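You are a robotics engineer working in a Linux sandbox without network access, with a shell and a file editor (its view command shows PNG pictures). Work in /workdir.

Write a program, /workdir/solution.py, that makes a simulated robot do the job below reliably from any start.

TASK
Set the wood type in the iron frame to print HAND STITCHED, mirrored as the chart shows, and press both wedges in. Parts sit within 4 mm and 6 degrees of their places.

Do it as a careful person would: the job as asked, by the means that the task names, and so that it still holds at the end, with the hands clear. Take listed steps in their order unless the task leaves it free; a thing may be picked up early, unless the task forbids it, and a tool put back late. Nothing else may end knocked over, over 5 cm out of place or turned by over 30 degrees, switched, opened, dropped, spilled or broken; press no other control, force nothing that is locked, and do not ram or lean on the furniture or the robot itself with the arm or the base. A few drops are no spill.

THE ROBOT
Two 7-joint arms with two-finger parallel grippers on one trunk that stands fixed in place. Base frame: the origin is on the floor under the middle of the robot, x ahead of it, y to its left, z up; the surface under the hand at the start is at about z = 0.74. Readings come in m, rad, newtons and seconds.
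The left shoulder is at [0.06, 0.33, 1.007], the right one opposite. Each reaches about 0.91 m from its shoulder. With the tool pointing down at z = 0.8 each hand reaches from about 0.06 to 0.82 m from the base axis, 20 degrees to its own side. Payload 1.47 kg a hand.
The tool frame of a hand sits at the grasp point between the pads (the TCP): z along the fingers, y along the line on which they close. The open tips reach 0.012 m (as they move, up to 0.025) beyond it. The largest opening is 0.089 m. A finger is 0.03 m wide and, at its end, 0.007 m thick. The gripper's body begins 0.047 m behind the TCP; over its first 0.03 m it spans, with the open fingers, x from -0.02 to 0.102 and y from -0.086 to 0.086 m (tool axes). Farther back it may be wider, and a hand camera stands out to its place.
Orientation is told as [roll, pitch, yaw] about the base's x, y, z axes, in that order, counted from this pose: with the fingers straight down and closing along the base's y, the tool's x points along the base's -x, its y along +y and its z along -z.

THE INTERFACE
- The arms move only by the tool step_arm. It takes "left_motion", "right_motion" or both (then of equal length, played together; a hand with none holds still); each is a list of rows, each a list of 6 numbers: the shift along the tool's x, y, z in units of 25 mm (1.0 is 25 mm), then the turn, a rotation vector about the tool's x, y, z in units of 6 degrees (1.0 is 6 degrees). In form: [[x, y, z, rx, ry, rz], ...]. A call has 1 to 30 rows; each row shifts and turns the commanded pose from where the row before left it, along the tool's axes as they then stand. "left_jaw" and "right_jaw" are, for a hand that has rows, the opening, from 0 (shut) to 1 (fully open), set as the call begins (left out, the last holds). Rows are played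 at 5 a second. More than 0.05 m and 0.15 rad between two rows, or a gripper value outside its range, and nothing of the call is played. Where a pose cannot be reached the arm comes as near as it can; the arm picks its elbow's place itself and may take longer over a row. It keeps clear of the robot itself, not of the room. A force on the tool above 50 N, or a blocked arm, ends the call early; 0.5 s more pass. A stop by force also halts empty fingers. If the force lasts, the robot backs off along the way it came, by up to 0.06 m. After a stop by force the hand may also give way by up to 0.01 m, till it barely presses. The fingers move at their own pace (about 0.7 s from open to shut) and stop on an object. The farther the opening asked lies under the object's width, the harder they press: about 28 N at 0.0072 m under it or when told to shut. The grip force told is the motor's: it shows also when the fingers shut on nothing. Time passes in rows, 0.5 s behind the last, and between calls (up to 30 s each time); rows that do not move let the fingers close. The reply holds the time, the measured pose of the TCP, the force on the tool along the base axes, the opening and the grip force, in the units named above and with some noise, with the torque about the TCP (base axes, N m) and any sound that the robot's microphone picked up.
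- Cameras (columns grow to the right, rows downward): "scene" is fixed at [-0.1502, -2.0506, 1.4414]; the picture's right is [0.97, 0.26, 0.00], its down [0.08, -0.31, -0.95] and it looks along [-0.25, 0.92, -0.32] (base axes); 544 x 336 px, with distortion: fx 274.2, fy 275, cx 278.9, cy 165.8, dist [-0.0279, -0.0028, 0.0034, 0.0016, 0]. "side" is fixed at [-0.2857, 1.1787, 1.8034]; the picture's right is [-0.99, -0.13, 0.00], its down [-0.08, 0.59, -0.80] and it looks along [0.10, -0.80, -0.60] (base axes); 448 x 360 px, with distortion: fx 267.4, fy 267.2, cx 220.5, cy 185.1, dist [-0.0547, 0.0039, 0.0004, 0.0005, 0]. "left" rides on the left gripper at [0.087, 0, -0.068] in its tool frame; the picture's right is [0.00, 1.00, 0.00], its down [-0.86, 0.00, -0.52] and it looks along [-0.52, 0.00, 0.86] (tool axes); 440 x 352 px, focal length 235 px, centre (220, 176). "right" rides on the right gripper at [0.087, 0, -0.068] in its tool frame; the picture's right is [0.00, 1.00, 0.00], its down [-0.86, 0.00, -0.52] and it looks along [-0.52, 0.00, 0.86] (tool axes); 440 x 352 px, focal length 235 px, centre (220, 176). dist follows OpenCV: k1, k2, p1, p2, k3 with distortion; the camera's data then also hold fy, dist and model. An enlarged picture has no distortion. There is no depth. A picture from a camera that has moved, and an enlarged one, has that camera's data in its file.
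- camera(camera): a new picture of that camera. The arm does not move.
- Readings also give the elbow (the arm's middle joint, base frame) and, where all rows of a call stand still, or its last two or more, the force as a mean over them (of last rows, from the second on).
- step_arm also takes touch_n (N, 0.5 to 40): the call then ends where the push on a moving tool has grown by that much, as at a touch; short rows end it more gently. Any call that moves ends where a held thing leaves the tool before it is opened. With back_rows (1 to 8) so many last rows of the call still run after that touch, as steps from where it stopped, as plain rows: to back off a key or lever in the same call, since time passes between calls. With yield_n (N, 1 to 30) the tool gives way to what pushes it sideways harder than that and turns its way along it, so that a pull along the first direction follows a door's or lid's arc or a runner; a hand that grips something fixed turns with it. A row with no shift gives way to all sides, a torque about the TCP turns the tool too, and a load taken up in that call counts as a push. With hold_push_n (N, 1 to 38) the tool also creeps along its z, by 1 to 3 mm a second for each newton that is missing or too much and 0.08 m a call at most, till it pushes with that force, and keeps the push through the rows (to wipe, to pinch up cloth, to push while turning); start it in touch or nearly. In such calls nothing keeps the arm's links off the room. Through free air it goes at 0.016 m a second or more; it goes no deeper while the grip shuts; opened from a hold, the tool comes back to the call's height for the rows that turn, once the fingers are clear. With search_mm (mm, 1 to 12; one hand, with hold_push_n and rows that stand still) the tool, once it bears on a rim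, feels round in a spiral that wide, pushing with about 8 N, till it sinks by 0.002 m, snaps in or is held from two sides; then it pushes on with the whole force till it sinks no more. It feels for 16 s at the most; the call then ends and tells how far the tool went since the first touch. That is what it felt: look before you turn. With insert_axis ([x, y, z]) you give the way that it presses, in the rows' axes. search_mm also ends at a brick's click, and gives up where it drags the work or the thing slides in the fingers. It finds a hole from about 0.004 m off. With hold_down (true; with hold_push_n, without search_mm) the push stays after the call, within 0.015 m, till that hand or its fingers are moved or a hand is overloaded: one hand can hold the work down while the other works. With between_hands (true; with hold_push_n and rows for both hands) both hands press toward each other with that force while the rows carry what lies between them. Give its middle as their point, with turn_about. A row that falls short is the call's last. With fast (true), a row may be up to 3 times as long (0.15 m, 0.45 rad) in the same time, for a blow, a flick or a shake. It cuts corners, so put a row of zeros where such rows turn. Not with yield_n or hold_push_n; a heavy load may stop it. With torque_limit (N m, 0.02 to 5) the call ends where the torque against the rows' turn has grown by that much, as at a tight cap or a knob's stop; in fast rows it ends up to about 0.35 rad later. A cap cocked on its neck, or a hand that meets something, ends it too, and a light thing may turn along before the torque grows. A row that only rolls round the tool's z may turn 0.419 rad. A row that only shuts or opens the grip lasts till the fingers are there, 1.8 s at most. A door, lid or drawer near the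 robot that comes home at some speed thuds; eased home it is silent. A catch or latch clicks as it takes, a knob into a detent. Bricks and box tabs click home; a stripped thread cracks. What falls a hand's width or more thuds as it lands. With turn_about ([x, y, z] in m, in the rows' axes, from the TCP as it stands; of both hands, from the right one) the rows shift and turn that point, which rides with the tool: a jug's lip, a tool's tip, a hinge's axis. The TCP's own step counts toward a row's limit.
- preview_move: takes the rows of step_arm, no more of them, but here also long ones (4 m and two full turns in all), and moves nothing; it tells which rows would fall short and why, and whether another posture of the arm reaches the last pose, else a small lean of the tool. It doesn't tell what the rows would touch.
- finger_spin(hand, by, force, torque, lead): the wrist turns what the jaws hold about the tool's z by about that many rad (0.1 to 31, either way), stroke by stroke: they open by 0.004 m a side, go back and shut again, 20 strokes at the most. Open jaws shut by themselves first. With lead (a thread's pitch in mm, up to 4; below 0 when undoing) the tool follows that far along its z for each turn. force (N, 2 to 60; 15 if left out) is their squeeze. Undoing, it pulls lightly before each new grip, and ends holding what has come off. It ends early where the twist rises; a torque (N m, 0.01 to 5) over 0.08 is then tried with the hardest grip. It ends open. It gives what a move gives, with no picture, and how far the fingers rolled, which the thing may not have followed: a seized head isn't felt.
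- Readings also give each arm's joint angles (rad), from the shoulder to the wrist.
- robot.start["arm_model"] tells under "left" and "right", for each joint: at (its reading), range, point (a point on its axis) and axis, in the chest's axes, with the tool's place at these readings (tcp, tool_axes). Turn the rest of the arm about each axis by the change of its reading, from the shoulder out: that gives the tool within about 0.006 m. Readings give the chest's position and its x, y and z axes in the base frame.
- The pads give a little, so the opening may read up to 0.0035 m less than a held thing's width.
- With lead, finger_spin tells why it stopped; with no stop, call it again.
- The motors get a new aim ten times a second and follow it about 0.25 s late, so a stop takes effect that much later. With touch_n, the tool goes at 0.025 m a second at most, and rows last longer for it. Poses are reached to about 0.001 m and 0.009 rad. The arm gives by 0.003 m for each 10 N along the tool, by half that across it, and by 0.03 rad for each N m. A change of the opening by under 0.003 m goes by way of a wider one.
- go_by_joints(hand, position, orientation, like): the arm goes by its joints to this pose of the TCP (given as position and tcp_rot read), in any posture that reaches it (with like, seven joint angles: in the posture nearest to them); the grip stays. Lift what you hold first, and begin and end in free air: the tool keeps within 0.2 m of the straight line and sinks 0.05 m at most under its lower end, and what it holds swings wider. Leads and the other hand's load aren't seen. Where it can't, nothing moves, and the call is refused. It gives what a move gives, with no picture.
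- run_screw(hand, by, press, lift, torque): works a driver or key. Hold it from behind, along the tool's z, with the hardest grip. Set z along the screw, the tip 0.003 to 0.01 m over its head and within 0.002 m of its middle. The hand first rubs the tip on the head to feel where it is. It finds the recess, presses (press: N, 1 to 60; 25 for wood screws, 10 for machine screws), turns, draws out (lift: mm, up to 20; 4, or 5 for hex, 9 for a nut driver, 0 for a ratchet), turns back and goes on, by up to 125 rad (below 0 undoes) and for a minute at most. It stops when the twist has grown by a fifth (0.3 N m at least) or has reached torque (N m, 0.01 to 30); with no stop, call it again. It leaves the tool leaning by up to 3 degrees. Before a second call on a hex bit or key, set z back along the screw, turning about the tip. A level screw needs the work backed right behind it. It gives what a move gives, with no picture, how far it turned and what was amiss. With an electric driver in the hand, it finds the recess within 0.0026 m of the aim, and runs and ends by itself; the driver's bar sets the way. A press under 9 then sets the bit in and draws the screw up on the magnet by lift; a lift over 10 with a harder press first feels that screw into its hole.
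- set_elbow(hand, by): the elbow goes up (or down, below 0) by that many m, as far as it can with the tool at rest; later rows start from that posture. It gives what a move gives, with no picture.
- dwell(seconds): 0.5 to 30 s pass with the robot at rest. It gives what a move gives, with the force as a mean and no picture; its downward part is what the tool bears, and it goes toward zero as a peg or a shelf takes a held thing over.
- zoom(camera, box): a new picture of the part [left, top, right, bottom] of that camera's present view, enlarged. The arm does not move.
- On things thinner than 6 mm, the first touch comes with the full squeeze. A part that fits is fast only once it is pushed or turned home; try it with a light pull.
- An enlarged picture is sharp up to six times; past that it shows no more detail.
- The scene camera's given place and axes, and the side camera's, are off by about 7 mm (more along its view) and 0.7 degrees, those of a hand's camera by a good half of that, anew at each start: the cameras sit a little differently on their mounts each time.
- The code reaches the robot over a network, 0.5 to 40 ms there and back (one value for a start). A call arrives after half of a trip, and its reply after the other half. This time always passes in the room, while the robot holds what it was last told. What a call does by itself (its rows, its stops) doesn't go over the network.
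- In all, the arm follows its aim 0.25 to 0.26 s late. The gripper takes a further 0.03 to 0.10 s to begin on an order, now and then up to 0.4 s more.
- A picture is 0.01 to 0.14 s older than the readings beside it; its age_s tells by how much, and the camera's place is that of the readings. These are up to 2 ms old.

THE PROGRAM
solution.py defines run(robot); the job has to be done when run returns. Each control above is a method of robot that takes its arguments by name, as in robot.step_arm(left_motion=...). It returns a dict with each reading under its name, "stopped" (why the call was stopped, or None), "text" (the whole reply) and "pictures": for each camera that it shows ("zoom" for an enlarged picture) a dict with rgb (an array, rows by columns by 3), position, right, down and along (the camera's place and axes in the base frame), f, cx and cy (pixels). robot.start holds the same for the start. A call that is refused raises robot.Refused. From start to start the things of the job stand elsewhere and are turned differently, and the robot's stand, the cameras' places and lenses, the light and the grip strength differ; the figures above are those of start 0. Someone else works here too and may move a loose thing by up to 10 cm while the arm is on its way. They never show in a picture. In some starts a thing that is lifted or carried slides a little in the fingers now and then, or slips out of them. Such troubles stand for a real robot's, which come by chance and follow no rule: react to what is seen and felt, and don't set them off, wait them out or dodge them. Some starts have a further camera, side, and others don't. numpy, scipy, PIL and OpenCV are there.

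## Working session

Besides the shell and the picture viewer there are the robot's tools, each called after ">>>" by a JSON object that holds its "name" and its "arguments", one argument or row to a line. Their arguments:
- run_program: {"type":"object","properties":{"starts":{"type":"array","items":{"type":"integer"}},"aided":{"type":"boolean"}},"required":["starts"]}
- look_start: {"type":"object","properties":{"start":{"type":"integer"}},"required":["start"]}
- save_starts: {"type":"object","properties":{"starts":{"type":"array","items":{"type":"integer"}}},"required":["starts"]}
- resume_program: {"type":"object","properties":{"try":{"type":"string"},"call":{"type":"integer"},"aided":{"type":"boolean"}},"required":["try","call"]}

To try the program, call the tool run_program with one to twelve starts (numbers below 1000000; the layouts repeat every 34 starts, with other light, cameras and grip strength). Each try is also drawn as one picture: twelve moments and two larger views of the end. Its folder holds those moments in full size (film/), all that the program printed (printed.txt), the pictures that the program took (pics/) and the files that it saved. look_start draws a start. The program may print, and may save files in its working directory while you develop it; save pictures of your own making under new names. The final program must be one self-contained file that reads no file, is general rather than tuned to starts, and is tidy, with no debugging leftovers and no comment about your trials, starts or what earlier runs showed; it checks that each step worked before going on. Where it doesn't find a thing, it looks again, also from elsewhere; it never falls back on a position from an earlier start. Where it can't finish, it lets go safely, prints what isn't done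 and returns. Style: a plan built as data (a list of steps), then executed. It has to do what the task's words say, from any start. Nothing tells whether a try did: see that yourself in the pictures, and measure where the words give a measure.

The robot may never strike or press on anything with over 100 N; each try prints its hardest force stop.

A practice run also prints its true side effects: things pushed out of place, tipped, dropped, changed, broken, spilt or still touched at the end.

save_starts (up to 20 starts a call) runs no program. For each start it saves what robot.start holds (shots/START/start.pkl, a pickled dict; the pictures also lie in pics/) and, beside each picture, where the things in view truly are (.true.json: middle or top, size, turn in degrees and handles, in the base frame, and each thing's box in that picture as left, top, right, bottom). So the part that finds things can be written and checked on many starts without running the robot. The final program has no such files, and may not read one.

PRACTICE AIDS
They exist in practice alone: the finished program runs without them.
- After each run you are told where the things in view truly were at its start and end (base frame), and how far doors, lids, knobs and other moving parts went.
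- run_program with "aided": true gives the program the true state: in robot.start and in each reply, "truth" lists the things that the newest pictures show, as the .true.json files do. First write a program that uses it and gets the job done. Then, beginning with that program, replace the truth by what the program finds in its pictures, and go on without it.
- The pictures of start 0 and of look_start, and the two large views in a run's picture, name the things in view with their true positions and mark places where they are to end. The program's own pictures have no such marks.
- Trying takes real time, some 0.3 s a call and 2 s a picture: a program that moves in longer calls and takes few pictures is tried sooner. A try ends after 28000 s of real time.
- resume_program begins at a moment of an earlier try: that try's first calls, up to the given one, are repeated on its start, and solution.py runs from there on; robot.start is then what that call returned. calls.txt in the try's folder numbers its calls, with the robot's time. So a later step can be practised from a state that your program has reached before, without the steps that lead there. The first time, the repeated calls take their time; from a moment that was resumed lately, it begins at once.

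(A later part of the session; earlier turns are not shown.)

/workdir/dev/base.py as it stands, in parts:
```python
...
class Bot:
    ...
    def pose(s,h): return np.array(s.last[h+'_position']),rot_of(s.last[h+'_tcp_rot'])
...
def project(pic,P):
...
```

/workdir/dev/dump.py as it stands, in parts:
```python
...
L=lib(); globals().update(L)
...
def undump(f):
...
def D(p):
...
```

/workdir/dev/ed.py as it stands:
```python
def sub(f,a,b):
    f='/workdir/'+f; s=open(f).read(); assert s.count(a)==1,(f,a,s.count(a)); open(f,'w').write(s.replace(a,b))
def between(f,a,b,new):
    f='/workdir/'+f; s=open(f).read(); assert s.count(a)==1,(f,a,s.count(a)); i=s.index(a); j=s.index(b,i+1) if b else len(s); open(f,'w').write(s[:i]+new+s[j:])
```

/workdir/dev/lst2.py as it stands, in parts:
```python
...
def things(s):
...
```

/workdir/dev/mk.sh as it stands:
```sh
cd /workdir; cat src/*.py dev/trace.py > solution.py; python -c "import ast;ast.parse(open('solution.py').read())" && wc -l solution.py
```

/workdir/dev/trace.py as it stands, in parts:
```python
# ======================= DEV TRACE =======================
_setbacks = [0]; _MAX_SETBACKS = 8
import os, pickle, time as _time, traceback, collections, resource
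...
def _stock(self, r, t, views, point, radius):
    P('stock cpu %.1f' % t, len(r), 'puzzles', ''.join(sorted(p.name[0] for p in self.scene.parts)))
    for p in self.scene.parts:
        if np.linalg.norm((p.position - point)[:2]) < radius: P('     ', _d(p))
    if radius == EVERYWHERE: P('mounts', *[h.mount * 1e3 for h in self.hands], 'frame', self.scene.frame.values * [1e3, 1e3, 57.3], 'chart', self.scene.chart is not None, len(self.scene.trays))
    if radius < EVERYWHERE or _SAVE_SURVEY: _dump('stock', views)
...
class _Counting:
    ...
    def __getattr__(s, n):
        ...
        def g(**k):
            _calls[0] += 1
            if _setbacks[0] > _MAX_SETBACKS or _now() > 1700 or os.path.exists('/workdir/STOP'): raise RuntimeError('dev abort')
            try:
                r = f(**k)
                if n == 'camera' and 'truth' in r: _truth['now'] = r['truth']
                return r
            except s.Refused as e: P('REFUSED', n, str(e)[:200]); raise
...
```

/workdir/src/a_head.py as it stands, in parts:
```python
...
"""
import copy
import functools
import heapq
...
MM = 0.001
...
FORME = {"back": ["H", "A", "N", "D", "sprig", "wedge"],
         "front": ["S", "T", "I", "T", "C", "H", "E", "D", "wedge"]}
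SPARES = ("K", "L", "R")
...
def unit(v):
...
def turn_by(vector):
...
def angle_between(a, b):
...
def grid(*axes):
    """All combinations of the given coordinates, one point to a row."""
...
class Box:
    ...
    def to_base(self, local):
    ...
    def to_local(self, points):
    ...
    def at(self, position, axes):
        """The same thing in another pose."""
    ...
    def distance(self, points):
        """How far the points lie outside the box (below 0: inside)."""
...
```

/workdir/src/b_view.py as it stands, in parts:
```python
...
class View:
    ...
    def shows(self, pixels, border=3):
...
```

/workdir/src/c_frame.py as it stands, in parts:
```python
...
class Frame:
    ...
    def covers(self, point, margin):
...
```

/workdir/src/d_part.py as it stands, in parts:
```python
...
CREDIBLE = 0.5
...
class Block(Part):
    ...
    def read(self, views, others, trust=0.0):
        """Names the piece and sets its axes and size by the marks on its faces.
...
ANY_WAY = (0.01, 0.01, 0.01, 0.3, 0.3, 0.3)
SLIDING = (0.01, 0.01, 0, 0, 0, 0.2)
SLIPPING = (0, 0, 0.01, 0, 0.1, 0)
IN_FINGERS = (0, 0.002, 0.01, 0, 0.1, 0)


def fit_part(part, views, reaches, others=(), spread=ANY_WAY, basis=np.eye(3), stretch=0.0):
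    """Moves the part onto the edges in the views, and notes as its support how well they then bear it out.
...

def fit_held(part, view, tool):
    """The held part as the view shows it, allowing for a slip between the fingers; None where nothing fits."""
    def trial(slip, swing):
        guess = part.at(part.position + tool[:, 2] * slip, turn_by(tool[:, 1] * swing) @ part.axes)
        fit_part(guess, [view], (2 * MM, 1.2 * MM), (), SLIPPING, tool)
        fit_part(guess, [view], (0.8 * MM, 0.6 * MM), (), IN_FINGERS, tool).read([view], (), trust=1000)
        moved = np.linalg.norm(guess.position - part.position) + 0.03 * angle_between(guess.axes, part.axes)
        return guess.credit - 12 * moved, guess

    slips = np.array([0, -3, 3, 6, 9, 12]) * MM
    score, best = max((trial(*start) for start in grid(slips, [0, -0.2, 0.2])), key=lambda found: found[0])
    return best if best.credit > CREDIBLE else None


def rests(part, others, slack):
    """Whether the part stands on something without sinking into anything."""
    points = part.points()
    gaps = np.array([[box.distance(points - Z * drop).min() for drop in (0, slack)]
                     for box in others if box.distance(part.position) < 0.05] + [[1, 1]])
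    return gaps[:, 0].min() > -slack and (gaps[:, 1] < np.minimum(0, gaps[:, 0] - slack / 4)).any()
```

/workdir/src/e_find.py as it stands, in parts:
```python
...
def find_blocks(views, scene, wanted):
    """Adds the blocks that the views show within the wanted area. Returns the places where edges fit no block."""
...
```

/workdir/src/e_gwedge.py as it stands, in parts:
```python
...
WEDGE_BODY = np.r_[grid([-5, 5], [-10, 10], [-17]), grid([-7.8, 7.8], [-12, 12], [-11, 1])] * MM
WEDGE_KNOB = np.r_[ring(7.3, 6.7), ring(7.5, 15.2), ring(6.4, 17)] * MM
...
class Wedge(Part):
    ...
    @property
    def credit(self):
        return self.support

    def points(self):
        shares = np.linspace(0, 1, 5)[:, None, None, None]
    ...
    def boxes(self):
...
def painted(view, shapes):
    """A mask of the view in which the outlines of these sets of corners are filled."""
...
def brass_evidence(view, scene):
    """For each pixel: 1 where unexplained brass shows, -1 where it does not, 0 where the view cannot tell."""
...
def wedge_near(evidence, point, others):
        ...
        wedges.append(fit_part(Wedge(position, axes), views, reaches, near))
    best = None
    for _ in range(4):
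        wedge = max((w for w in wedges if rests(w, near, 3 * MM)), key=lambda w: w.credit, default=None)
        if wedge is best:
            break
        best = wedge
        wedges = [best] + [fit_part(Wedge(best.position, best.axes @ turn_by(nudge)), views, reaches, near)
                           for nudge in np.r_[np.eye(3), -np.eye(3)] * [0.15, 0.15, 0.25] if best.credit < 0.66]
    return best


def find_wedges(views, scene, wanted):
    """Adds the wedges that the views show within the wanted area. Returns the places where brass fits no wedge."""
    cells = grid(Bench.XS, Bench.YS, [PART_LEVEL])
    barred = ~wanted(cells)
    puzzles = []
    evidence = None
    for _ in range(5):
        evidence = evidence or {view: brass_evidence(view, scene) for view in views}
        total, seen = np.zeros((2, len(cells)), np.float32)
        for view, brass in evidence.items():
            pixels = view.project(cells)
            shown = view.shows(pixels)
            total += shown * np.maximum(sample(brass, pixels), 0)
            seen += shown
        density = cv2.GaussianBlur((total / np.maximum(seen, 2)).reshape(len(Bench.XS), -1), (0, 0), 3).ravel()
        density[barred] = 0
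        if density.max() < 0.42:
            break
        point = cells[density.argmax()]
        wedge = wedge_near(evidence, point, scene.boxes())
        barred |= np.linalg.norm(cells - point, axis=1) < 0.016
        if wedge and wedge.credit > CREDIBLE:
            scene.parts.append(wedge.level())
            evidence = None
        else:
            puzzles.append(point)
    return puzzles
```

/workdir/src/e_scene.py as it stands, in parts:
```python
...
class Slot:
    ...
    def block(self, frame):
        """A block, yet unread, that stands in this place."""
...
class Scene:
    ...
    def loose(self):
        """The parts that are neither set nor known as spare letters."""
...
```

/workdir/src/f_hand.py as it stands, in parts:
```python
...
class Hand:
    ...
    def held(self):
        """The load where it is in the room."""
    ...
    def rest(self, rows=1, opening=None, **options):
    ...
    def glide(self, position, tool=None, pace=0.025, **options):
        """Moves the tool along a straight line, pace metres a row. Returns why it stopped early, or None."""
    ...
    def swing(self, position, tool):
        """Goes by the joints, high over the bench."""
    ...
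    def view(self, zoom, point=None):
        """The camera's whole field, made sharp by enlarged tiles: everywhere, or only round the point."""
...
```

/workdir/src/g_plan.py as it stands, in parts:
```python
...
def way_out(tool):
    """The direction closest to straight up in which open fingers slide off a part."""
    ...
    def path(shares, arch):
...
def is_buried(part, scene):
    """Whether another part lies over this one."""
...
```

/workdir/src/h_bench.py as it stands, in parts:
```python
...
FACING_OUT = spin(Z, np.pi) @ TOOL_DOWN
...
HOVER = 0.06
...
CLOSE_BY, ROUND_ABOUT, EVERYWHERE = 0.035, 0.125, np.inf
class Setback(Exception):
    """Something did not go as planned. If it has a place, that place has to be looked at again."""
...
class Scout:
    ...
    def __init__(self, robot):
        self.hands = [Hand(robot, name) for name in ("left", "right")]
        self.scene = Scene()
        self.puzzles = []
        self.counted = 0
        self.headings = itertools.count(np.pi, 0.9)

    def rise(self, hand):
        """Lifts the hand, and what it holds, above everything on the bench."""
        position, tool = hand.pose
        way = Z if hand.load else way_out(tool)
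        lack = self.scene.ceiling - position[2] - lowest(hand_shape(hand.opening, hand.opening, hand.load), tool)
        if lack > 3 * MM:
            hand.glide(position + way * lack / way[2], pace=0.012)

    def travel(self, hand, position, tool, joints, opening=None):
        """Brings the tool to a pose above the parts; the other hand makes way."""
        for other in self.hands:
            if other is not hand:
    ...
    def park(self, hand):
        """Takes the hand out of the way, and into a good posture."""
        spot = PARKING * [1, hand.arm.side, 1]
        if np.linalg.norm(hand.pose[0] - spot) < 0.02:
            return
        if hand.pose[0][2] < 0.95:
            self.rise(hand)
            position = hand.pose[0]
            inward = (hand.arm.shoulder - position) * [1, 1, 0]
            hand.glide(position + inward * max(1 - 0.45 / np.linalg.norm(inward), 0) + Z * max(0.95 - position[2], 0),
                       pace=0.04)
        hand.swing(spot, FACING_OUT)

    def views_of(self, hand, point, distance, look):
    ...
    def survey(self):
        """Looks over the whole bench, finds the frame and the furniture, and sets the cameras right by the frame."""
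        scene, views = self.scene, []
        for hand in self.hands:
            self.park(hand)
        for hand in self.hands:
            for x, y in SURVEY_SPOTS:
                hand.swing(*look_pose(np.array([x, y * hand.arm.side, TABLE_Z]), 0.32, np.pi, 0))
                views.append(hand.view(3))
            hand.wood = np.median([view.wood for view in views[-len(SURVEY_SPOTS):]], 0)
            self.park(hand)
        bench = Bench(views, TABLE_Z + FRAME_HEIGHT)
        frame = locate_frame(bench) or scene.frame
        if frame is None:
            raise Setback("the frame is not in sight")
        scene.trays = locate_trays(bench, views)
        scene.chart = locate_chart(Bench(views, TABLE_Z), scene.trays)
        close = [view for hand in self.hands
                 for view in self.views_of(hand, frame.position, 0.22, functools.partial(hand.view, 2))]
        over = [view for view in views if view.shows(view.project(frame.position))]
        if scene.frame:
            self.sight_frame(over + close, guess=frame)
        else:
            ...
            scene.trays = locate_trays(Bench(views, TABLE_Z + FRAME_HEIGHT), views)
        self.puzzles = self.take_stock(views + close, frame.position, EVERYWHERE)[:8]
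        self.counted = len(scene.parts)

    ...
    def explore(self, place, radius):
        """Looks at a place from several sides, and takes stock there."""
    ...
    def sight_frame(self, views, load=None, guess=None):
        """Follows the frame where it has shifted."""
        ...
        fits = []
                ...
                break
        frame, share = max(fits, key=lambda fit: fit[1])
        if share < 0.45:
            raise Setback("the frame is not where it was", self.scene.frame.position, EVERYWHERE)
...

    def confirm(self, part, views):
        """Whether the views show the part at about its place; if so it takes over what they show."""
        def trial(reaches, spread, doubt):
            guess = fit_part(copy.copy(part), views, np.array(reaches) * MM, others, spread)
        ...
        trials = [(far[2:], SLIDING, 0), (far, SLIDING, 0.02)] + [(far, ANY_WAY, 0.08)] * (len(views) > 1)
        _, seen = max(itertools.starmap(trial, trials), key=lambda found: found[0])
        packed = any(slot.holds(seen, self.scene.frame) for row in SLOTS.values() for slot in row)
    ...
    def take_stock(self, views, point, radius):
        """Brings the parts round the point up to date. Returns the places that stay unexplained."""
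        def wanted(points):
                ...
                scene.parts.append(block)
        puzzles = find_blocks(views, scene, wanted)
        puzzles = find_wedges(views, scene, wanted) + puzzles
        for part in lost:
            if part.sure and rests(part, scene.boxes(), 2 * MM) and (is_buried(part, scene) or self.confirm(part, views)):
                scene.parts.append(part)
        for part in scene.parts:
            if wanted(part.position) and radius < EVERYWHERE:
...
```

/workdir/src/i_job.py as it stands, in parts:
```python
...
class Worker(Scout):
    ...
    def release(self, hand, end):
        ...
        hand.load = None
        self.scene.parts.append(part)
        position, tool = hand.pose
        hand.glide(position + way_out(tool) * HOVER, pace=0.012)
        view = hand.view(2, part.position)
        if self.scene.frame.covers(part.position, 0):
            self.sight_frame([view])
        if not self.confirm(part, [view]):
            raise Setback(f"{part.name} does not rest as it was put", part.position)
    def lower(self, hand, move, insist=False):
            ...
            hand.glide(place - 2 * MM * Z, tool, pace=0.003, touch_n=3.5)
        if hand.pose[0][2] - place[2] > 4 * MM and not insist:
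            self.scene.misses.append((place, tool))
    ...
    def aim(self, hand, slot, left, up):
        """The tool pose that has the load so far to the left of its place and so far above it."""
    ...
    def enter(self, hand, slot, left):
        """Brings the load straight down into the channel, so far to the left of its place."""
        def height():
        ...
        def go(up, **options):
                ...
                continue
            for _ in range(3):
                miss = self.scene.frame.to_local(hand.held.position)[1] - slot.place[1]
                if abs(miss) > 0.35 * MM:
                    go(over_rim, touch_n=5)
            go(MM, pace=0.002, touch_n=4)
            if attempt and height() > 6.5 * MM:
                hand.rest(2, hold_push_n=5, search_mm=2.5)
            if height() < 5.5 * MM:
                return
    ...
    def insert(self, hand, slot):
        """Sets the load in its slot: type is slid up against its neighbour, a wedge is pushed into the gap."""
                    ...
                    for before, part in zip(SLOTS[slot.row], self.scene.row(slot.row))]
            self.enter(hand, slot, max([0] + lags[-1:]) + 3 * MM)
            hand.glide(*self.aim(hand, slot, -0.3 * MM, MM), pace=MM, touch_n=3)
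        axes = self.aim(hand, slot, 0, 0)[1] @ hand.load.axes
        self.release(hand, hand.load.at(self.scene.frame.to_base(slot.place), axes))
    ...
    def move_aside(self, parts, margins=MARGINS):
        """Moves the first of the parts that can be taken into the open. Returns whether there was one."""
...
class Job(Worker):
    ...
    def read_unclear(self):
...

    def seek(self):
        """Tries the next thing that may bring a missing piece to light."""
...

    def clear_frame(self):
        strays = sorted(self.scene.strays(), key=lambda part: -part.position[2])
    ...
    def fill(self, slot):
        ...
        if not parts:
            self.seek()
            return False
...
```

```bash
cd /workdir; python - <<'E'
import sys; sys.path.insert(0,'dev')
from ed import *
sub('src/d_part.py','''SLIPPING = (0, 0, 0.01, 0, 0.1, 0)
IN_FINGERS = (0, 0.002, 0.01, 0, 0.1, 0)
''','''# For a held thing the axes are: across the line of sight, across the pads, along the line of sight.
SLIPPING = (0.01, 0.002, 0, 0, 0.01, 0)
IN_FINGERS = (0.01, 0.002, 0.0004, 0, 0.02, 0)
''')
between('src/d_part.py','def fit_held(','def rests(','''def fit_held(part, view, tool):
    """The held part as the view shows it, allowing for a slip between the fingers; None where nothing fits."""
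    def trial(slip, swing):
        start = part.position + tool[:, 2] * slip
        guess = part.at(start, turn_by(tool[:, 1] * swing) @ part.axes)
        fit_part(guess, [view], (2 * MM, 1.2 * MM), (), SLIPPING, basis)
        fit_part(guess, [view], (0.8 * MM, 0.6 * MM), (), IN_FINGERS, basis).read([view], (), trust=1000)
        doubt = (40 * np.linalg.norm(guess.position - start) + max(20 * slip, -40 * slip)
                 + 0.8 * angle_between(guess.axes, part.axes))
        return guess.credit - doubt, guess

    across = unit(np.cross(tool[:, 1], part.position - view.position))
    basis = np.column_stack([across, tool[:, 1], np.cross(across, tool[:, 1])])
    slips = np.arange(-3, 13, 3) * MM
    _, best = max(itertools.starmap(trial, grid(slips, [0, -0.2, 0.2])), key=lambda found: found[0])
    return best if best.credit > CREDIBLE else None


''')
E
cat dev/t_wedge.py; python - <<'E'
import sys; sys.path.insert(0,'/workdir/dev')
from lst2 import things
import numpy as np
for s in range(34):
    T=things(s); T=list(T.values()) if isinstance(T,dict) else T
    odd=[(t['name'].replace('letter ','').replace(' block','').replace('brass ',''),t['tilt'],round(t['foot_top_z'][0]*1e3)) for t in T if ('block' in t['name'] or 'wedge' in t['name']) and (8<t['tilt']%90<82 or t['foot_top_z'][0]>0.758)]
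    print(s,len(T),odd,[t['tilt'] for t in T if 'wedge' in t['name']])
E
```

```text
import sys,time; sys.path.insert(0,'dev')
from data import *
L=lib(); globals().update(L)
ims=[]
for s in [int(a) for a in sys.argv[1:]] or STARTS:
    vs,mounts=load(L,s); DEBUG.clear()
    fr=Frame(*pickle.load(open(f'data/{s}.pkl.cal','rb'))[1])
    sv=[v for v in vs if v.kind=='survey']
    trays=locate_trays(Bench(sv,.758),sv); chart=locate_chart(Bench(sv,.74),trays); sc=Scene(fr,trays,chart); t=time.time()
    sc.parts=[Block(*b[:3]) for b in pickle.load(open(f'data/{s}.blocks2','rb'))]
    cov=[b.corners(.0007) for b in sc.parts]+[fr.to_base(grid([-.031,.031],LABEL_Y+np.array([-.007,.007]),[0]))]
    find_wedges(sv,sc,lambda p:(chart is None or chart.distance(p)>0)&(abs(p[:,1])<.58))
    ws=[p for p in sc.parts if p.name=='wedge']
    T=[x for x in things(s) if 'wedge' in x['name']]
    print('==',s,'%.1f s'%(time.time()-t),len(ws),[(n,w and round(float(w.credit),2)) for _,n,w in DEBUG])
    for x in T:
        if not ws: break
        d=[np.linalg.norm(b.position-x['centre']) for b in ws]; b=ws[int(np.argmin(d))]
        tilt=np.degrees(np.arccos(np.clip(b.axes[2,2],-1,1))); yaw=np.degrees(np.arctan2(b.axes[1,0],b.axes[0,0]))
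        print('    ',(b.position-x['centre'])*1e3,x['tilt'],'%.0f'%tilt,'dyaw %.0f'%((yaw-x['yaw']+90)%180-90))
        if x['tilt']>0 or s in(1,10): ims+=crops(vs,b,.026,5,300)
cv2.imwrite(f'v/w{sys.argv[1]}.png',mont(ims,5))
0 16 [('h', 57, 746), ('s', 55, 746)] [0, 0]
1 16 [('sprig', 24, 739)] [0, 0]
2 16 [('n', 36, 746)] [0, 0]
3 16 [('wedge', 73, 746)] [0, 73]
4 16 [('t', 33, 746)] [0, 0]
5 16 [] [0, 0]
6 16 [] [0, 0]
7 16 [] [0, 0]
8 16 [('wedge', 60, 744)] [0, 60]
9 16 [('c', 54, 746), ('h', 38, 746)] [0, 90]
10 16 [('d', 49, 746), ('t', 24, 748)] [0, 0]
11 16 [('n', 33, 746)] [0, 0]
12 16 [('n', 34, 746)] [90, 0]
13 16 [] [0, 0]
14 16 [] [0, 0]
15 16 [('sprig', 40, 746)] [0, 0]
16 16 [('d', 48, 746)] [0, 0]
17 16 [('t', 60, 746)] [0, 0]
18 16 [('s', 18, 749)] [0, 6]
19 16 [] [0, 0]
20 16 [] [0, 0]
21 16 [('n', 58, 746)] [0, 0]
22 16 [] [0, 0]
23 16 [('d', 53, 746)] [0, 0]
24 16 [] [0, 0]
25 16 [] [0, 0]
26 16 [] [0, 0]
27 16 [('h', 38, 739)] [0, 0]
28 16 [('d', 25, 747)] [0, 0]
29 16 [] [0, 0]
30 16 [] [0, 0]
31 16 [] [0, 0]
32 16 [('d', 26, 747), ('i', 55, 746), ('s', 34, 746)] [0, 0]
33 16 [('e', 58, 746)] [0, 0]
```

```bash
cd /workdir; python - <<'E'
import sys; sys.path.insert(0,'dev')
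from ed import *
sub('src/e_gwedge.py','''    for _ in range(5):
        evidence = evidence or''','''    while len(puzzles) < 8 and sum(part.name == "wedge" for part in scene.parts) < len(FORME):
        evidence = evidence or''')
sub('src/e_gwedge.py','if density.max() < 0.42:','if density.max() < 0.2:')

# puzzles by kind
sub('src/h_bench.py','''        self.puzzles = []
''','''        self.puzzles = {}
''')
sub('src/h_bench.py','''frame.position, EVERYWHERE)[:8]''','''frame.position, EVERYWHERE)''')
sub('src/h_bench.py','''"""Brings the parts round the point up to date. Returns the places that stay unexplained."""''',
 '''"""Brings the parts round the point up to date. Returns, by kind of part, the places that stay unexplained."""''')
sub('src/h_bench.py','''        puzzles = find_blocks(views, scene, wanted)
        puzzles = find_wedges(views, scene, wanted) + puzzles
''','''        puzzles = {Block: find_blocks(views, scene, wanted)[:6], Wedge: find_wedges(views, scene, wanted)[:6]}
''')
sub('src/h_bench.py','''            if part.sure and rests(part, scene.boxes(), 2 * MM) and (is_buried(part, scene) or self.confirm(part, views)):
                scene.parts.append(part)
''','''            if part.sure and rests(part, scene.boxes(), 2 * MM):
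                scene.parts += [part] * bool(is_buried(part, scene) or self.confirm(part, views))
''')
sub('src/h_bench.py','''        frame, share = max(fits, key=lambda fit: fit[1])
''','''        frame, share = fits[-1] if fits[-1][1] > fits[0][1] + 0.08 else fits[0]
''')
between('src/i_job.py','    def seek(self):','    def clear_frame','''    def seek(self, name):
        """Tries the next thing that may bring a missing piece to light."""
        if not self.read_unclear():
            return
        if self.move_aside([part for part in self.scene.loose() if not part.sure and part.name not in SPARES]):
            return
        puzzles = self.puzzles[Wedge if name == "wedge" else Block]
        if puzzles:
            self.explore(puzzles.pop(0), CLOSE_BY)
        else:
            self.survey()

''')
sub('src/i_job.py','self.seek()','self.seek(slot.name)')
sub('src/i_job.py','''        self.scene.parts.append(part)
        position, tool = hand.pose
        hand.glide(position + way_out(tool) * HOVER, pace=0.012)
        view = hand.view(2, part.position)
        if self.scene.frame.covers(part.position, 0):
            self.sight_frame([view])
''','''        position, tool = hand.pose
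        hand.glide(position + way_out(tool) * HOVER, pace=0.012)
        view = hand.view(2, part.position)
        try:
            if self.scene.frame.covers(part.position, 0):
                self.sight_frame([view], part)
        finally:
            self.scene.parts.append(part)
''')
sub('src/i_job.py','place[2] > 4 * MM and not insist','place[2] > 6 * MM and not insist')
sub('src/i_job.py','''            go(MM, pace=0.002, touch_n=4)
            if attempt and height() > 6.5 * MM:
                hand.rest(2, hold_push_n=5, search_mm=2.5)
''','''            go(MM, pace=0.0015, touch_n=7)
            if attempt and height() > 6.5 * MM:
                hand.rest(2, hold_push_n=5, search_mm=2.5)
                self.sight_frame([hand.view(2, hand.held.position)], hand.held)
''')
sub('src/i_job.py','''            self.enter(hand, slot, max([0] + lags[-1:]) + 3 * MM)
            hand.glide(*self.aim(hand, slot, -0.3 * MM, MM), pace=MM, touch_n=3)
''','''            self.enter(hand, slot, max([0] + lags[-1:]) + 3.5 * MM)
            frame = self.scene.frame
            way = (slot.place - frame.to_local(hand.held.position)) * [1, 0, 1] + [0.5 * MM, 0, MM]
            hand.glide(hand.pose[0] + frame.axes @ way, pace=MM, touch_n=6)
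''')
E
sed -n 340,365p runs/016_start27/log.txt | cut -c1-220
```

```text
 758.5 #723      lower right {right c5.8 w16 tiltB15 stage [570. -80. 752.]}
 764.1 #725          move 9 {'touch_n': 3.5} [   5.  -131.1   -1.9] F [ 0.3 -0.2  0.4] stopped in row 9 (right hand): the force on the tool changed by as much as 
 764.1 #725        release right <E +y t0 [570. -80. 752.] yaw180 cr0.78 ld3>
 767.1 #729          confirm True <E +y t0 [564.8 -82.  752. ] yaw-179 cr0.81 ld26> moved [-3.1 -0.6 -0. ] 0.5 deg local  ERR [-0.2  1.  -0. ] tilt 90/90
 767.1 #729  plan <E +y t0 [564.8 -82.  752. ] yaw-179 cr0.81 ld26> m1.2 {left c8.6 w16 tiltB60 stage [570. -80. 752.]} {right c5.0 w24 tiltB0 FINAL [678. -54. 758.]} cpu 1.3
 767.1 #729  transfer <E +y t0 [564.8 -82.  752. ] yaw-179 cr0.81 ld26> {left c8.6 w16 tiltB60 stage [570. -80. 752.]} E (place 7 from the right in the front row)
 780.3 #735      confirm True <E +y t0 [565.  -81.9 752. ] yaw179 cr0.88 ld53> moved [ 0.2  0.  -0. ] 1.5 deg local  ERR [ 0.   1.1 -0. ] tilt 90/90
 785.8 #738    picked True opening 15.9 F [ 0.4  0.1 -0.6]
 791.9 #742    held sh [-0.   0.3 -2. ] turn 0 cr 0.92 ERR [-0.1  0.5  1.1] tilt 0/1
 791.9 #742    lower left {left c8.6 w16 tiltB60 stage [570. -80. 752.]}
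 797.7 #744        move 9 {'touch_n': 3.5} [   3.7 -127.3   -4.5] F [ 0.4 -0.7  0.4] stopped in row 9 (left hand): the force on the tool changed by as much as w
 797.7 #744      release left <E +z t0 [570.  -80.  751.5] yaw-30 cr0.81 ld26>
 800.7 #748        confirm True <E +z t0 [571.1 -79.9 751.5] yaw-30 cr1.09 ld53> moved [-0.7  0.4 -0. ] 0.5 deg local  ERR [ 0.1  1.1 -0.5] tilt 0/0
 800.7 #748  plan <E +z t0 [571.1 -79.9 751.5] yaw-30 cr1.09 ld53> m1.2 {right c5.0 w24 tiltB0 FINAL [678. -54. 758.]} cpu 0.6
 800.7 #748  transfer <E +z t0 [571.1 -79.9 751.5] yaw-30 cr1.09 ld53> {right c5.0 w24 tiltB0 FINAL [678. -54. 758.]} E (place 7 from the right in the front row)
 803.3 #750        REFUSED go_by_joints it found no way there; nothing moved
 803.3 #750  plan <E +z t0 [571.1 -79.9 751.5] yaw-30 cr1.09 ld53> m1.2 {right c5.0 w24 tiltB0 FINAL [678. -54. 758.]} cpu 0.5
 803.3 #750  transfer <E +z t0 [571.1 -79.9 751.5] yaw-30 cr1.09 ld53> {right c5.0 w24 tiltB0 FINAL [678. -54. 758.]} E (place 7 from the right in the front row)
 812.5 #756      confirm True <E +z t0 [570.6 -80.1 751.5] yaw-31 cr1.21 ld56> moved [-0.5 -0.2 -0. ] 0.1 deg local  ERR [-0.4  0.9 -0.5] tilt 0/0
 818.6 #759    picked True opening 24.0 F [-0.4  0.   0.6]
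 823.0 #763    held sh [ 0.   0.6 -0.1] turn 2 cr 1.25 ERR [ 0.1  1.9 -0.3] tilt 1/0
 823.0 #763    frame [-0.56  0.2   0.06] share 1.00
 823.0 #763    insert right E (place 7 from the right in the front row)
 823.0 #763      enter right E (place 7 from the right in the front row) 0.0031
 825.5 #764          move 3 {'touch_n': 6} [-35.6 -24.3  30. ] F [ 0.7 -0.6  0. ] 
 827.0 #765          move 5 {'touch_n': 5} [-36.9 -23.3  12.8] F [ 0.2  0.1 -0.3] 
```

```bash
cd /workdir; cat > dev/t_w2.py <<'E'
import sys,time; sys.path.insert(0,'/workdir/dev')
from dump import *
for f in sys.argv[1:]:
    job,sc,views=undump(f); s=int(re.search(r'start(\d+)',f).group(1))
    sc.parts=[p for p in sc.parts if p.name!='wedge']; t=time.time()
    pz=find_wedges(views,sc,lambda p:(sc.chart is None or sc.chart.distance(p)>0)&(abs(p[:,1])<.6))
    print(s,[D(p) for p in sc.parts if p.name=='wedge'],len(pz),'%.1f'%(time.time()-t),[x['centre'] for x in things(s%34) if 'wedge' in x['name']])
    # phantoms: go on past the true ones
    ev={v:brass_evidence(v,sc) for v in views}
    for p in sc.parts:
        if p.name=='wedge': p.name='w'
    n=len(sc.parts); t=time.time(); pz=find_wedges(views,sc,lambda p:(sc.chart is None or sc.chart.distance(p)>0)&(abs(p[:,1])<.6))
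    print('    phantoms',[D(p) for p in sc.parts[n:]],len(pz),'%.1f'%(time.time()-t))
E
python dev/t_w2.py runs/016_start*/d01_stock.pkl
```

```text
0 ['<wedge +z t0 [ 632.2 -303.5  774. ] cr0.69 ld0>', '<wedge +z t0 [ 366.1 -392.5  773.9] cr0.55 ld0>'] 0 2.6 [[0.366, -0.392, 0.773], [0.632, -0.303, 0.773]]
    phantoms [] 8 5.7
10 ['<wedge +z t0 [518.3   2.3 757.5] cr0.67 ld0>', '<wedge +z t0 [481.2 -26.6 757.5] cr0.63 ld0>'] 0 3.6 [[0.481, -0.027, 0.757], [0.518, 0.002, 0.757]]
    phantoms [] 8 4.5
12 ['<wedge +z t0 [ 740.9 -249.5  773.7] cr0.61 ld0>', '<wedge -x t0 [ 595.3 -448.4  748.4] cr0.63 ld0>'] 1 3.3 [[0.595, -0.449, 0.748], [0.741, -0.25, 0.773]]
    phantoms [] 8 4.7
18 ['<wedge +z t6 [609.9  -0.5 770.6] cr0.66 ld0>', '<wedge +z t0 [ 598.8 -337.   774. ] cr0.62 ld0>'] 0 4.0 [[0.598, -0.337, 0.773], [0.61, -0.001, 0.77]]
    phantoms [] 3 2.8
27 ['<wedge +z t0 [ 561.  -430.3  773.3] cr0.69 ld0>', '<wedge +z t0 [ 439.8 -212.1  757.2] cr0.74 ld0>'] 0 2.0 [[0.44, -0.213, 0.757], [0.561, -0.431, 0.773]]
    phantoms [] 1 1.6
33 ['<wedge +z t0 [ 585.3 -225.6  773.2] cr0.74 ld0>', '<wedge +z t0 [ 566.4 -337.8  756.9] cr0.66 ld0>'] 0 2.5 [[0.567, -0.338, 0.757], [0.586, -0.226, 0.773]]
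    phantoms [] 8 4.8
```

```bash
cd /workdir; sed -n 748,756p runs/016_start27/calls.txt | cut -c1-260; grep -n "^80[0-9]\." runs/016_start27/track.txt | cut -c1-200; cat > dev/t_w3.py <<'E'
import sys,time; sys.path.insert(0,'/workdir/dev')
from dump import *
wn=L['wedge_near']
def w2(evidence,point,others):
    w=wn(evidence,point,others)
    if w:
        c=[]
        for v,e in evidence.items():
            if v.shows(v.project(w.position)):
                m=painted(v,[w.to_base(WEDGE_BODY*.9),w.to_base(WEDGE_KNOB*.9)])&(v.clear>0); c.append(e[m].mean())
        print('(%.2f %.2f %d)'%(w.credit,np.mean(c),len(c)),end=' ')
    else: print('-',end=' ')
    return w
L['wedge_near']=w2
find_wedges.__globals__['wedge_near']=w2
for f in sys.argv[1:]:
    job,sc,views=undump(f); s=int(re.search(r'start(\d+)',f).group(1))
    sc.parts=[p for p in sc.parts if p.name!='wedge']; print(s,end=' ')
    W=lambda p:(sc.chart is None or sc.chart.distance(p)>0)&(abs(p[:,1])<.6)
    find_wedges(views,sc,W); print('|',end=' ')
    for p in sc.parts:
        if p.name=='wedge': p.name='w'
    find_wedges(views,sc,W); print()
E
python dev/t_w3.py runs/016_start*/d01_stock.pkl
```

```text
748 800.8 s zoom
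749 803.3 s step_arm
750 804.8 s step_arm
751 807.4 s go_by_joints
752 808.8 s step_arm
753 812.5 s step_arm
754 812.5 s camera
755 812.5 s zoom
756 815.3 s step_arm
422:800.7 play left 6 free ok [-1.1  2.2  0.6] [ 0.4 -1.4  2.7] [] [-0.26  1.29  1.05  1.29  0.04  1.1  -1.77]
423:800.7 view left [0. 0. 0.] 0.0
424:803.3 play left 7 free ok [-2.8  3.2 -0.3] [ 0.4 -1.4  2.7] [] [-1.08  0.86  1.49  2.19  0.22  1.01 -1.8 ]
425:804.8 play left 2 free ok [  59.2 -419.6  -70.2] [-1079.1  -626.9 -1868.2] [] [-1.08  0.86  1.49  2.18  0.22  1.01 -1.79]
426:808.8 play left 1 free ok [-0.2 -0.3 -0.3] [-2.  -2.   1.6] [] [-0.47 -0.49  0.01  2.35  0.01  1.28 -0.47]
0 (0.69 0.87 6) (0.55 0.64 4) | - - (0.34 -0.07 3) (0.18 -0.17 4) - (0.18 -0.19 3) (0.26 -0.05 3) - 
10 (0.67 0.85 11) (0.63 0.78 8) | - - (0.36 0.31 2) (0.32 0.29 2) - - - - 
12 (0.61 0.81 7) (0.29 0.01 3) (0.63 0.28 4) | (0.29 0.01 3) - (0.30 0.12 3) - - (0.28 0.02 3) (0.24 0.08 2) (0.35 0.27 2) 
18 (0.66 0.91 12) (0.62 0.85 7) | (0.23 -0.22 5) - - 
27 (0.69 0.96 4) (0.74 0.74 5) | (0.23 -0.03 5) 
33 (0.74 0.92 7) (0.66 0.50 7) | - (0.22 0.04 4) - - - - - - 
```

```bash
cd /workdir; python - <<'E'
import sys; sys.path.insert(0,'dev')
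from ed import *
sub('src/e_gwedge.py','''    def credit(self):
        return self.support
''','''    def credit(self):
        """Outlines alone bear a wedge out a little less well than edges and marks do a block."""
        return self.support + 0.06
''')
sub('src/e_gwedge.py','if best.credit < 0.66]','if best.support < 0.66]')
sub('src/h_bench.py','''        hand.swing(spot, FACING_OUT)
''','''        for _ in range(3):
            with contextlib.suppress(hand.robot.Refused):
                return hand.swing(spot, FACING_OUT)
            hand.glide(hand.pose[0] + (spot + 0.1 * Z - hand.pose[0]) / 3, pace=0.04)
        raise Setback(f"the {hand.name} hand finds no way aside")
''')
sub('src/a_head.py','import copy\n','import contextlib\nimport copy\n')
between('src/h_bench.py','        def trial(reaches, spread, doubt):','        _, seen = max(','''        def trial(shift, reaches, spread, doubt):
            guess = fit_part(part.at(part.position + shift, part.axes), views, np.array(reaches) * MM, others, spread)
            return guess.read(views, others, trust=min(part.lead, 25)).credit - doubt, guess

        others, far = self.scene.boxes(but=part), [3, 2, 1.2, 0.8]
        trials = [(0, far[2:], SLIDING, 0), (0, far, SLIDING, 0.02)] + [(0, far, ANY_WAY, 0.08)] * (len(views) > 1)
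        trials += [(self.scene.frame.axes @ way * 2.2 * MM, far[2:], SLIDING, 0.04) for way in (X, -X, Y, -Y)]
''')
E
cat > dev/t_conf.py <<'E'
import sys,time; sys.path.insert(0,'/workdir/dev')
from dump import *
for f in sys.argv[1:]:
    job,sc,views=undump(f); p=sc.parts[-1]; print(D(p),sc.frame.to_local(p.position)*1e3); t=time.time()
    print(job.confirm(p,views[-1:]),D(p),sc.frame.to_local(p.position)*1e3,time.time()-t)
E
python dev/t_conf.py runs/016_start0/d04* runs/016_start18/d06*; grep -A12 "SETBACK.*not rest" runs/016_start0/log.txt runs/016_start18/log.txt | grep -E "SETB|<" | cut -c1-170 | head -12
```

```text
<E +z t0 [475.3  46.1 758.5] cr0.91 ld1023> [-37.09 -24.97   1.5 ]
True <E +z t0 [476.1  43.2 758.5] cr1.14 ld53> [-34.24 -24.04   1.5 ] 0.10582399368286133
<D +z t0 [554.6  72.8 758.5] cr1.10 ld1018> [-51.32 -23.72   1.5 ]
True <D +z t0 [554.   70.8 758.5] cr1.05 ld40> [-49.39 -24.5    1.5 ] 0.10575056076049805
runs/016_start0/log.txt: 452.0 #485        SETBACK S does not rest as it was put
runs/016_start0/log.txt- 474.5 #500          <S +z t0 [469.9 -50.7 758.5] yaw-94 cr0.96 ld50>
runs/016_start0/log.txt- 474.5 #500  transfer <S +z t0 [469.9 -50.7 758.5] yaw-94 cr0.96 ld50> {right c4.9 w17 tiltB0 stage [375.  -5. 752.]}
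runs/016_start0/log.txt- 478.8 #503      confirm True <S +z t0 [469.2 -50.5 758.5] yaw-93 cr1.14 ld47> moved [-0.6  0.2  0. ] 0.3 deg local [ 60.2 -24.3   1.5] ERR [ 0.2 
runs/016_start0/log.txt: 743.6 #709        SETBACK E does not rest as it was put
runs/016_start0/log.txt- 765.5 #724          <H +z t0 [475.4  23.5 759.1] yaw-94 cr1.06 ld63>
runs/016_start0/log.txt- 765.5 #724          <E +z t0 [476.7  44.  758.5] yaw-97 cr0.71 ld48>
runs/016_start0/log.txt- 765.5 #724  plan <D +z t0 [627.6  37.8 752.2] yaw-66 cr1.05 ld40> m1.2 {right c4.9 w24 tiltB0 FINAL [478.  59. 758.]} cpu 0.4
runs/016_start0/log.txt- 765.5 #724  transfer <D +z t0 [627.6  37.8 752.2] yaw-66 cr1.05 ld40> {right c4.9 w24 tiltB0 FINAL [478.  59. 758.]} D (place 8 from the right in
runs/016_start0/log.txt- 776.2 #730      confirm True <D +z t0 [627.5  37.7 752.2] yaw-67 cr1.20 ld46> moved [-0.1 -0.2 -0. ] 0.7 deg local  ERR [ 0.5 -0.3  0.2] tilt 0/0
runs/016_start18/log.txt: 829.9 #758        SETBACK D does not rest as it was put
runs/016_start18/log.txt- 852.1 #773          <E +z t0 [556.5  54.2 759.1] yaw-84 cr1.11 ld55>
```

```bash
cd /workdir; python - <<'E'
import sys; sys.path.insert(0,'dev')
from ed import *
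sub('dev/trace.py',"len(r), 'puzzles'","[len(x) for x in r.values()], 'puzzles'")
sub('dev/ins.py','''"'touch_n': 4":'D',"'touch_n': 3":'s\'''','''"'touch_n': 7":'D',"'touch_n': 6":'s\'''')
E
sed -i 's/_MAX_SETBACKS = 8/_MAX_SETBACKS = 12/; s/_now() > 1700/_now() > 2000/' dev/trace.py; sh dev/mk.sh; awk 'length>120' src/*.py
```

```text
2324 solution.py
```

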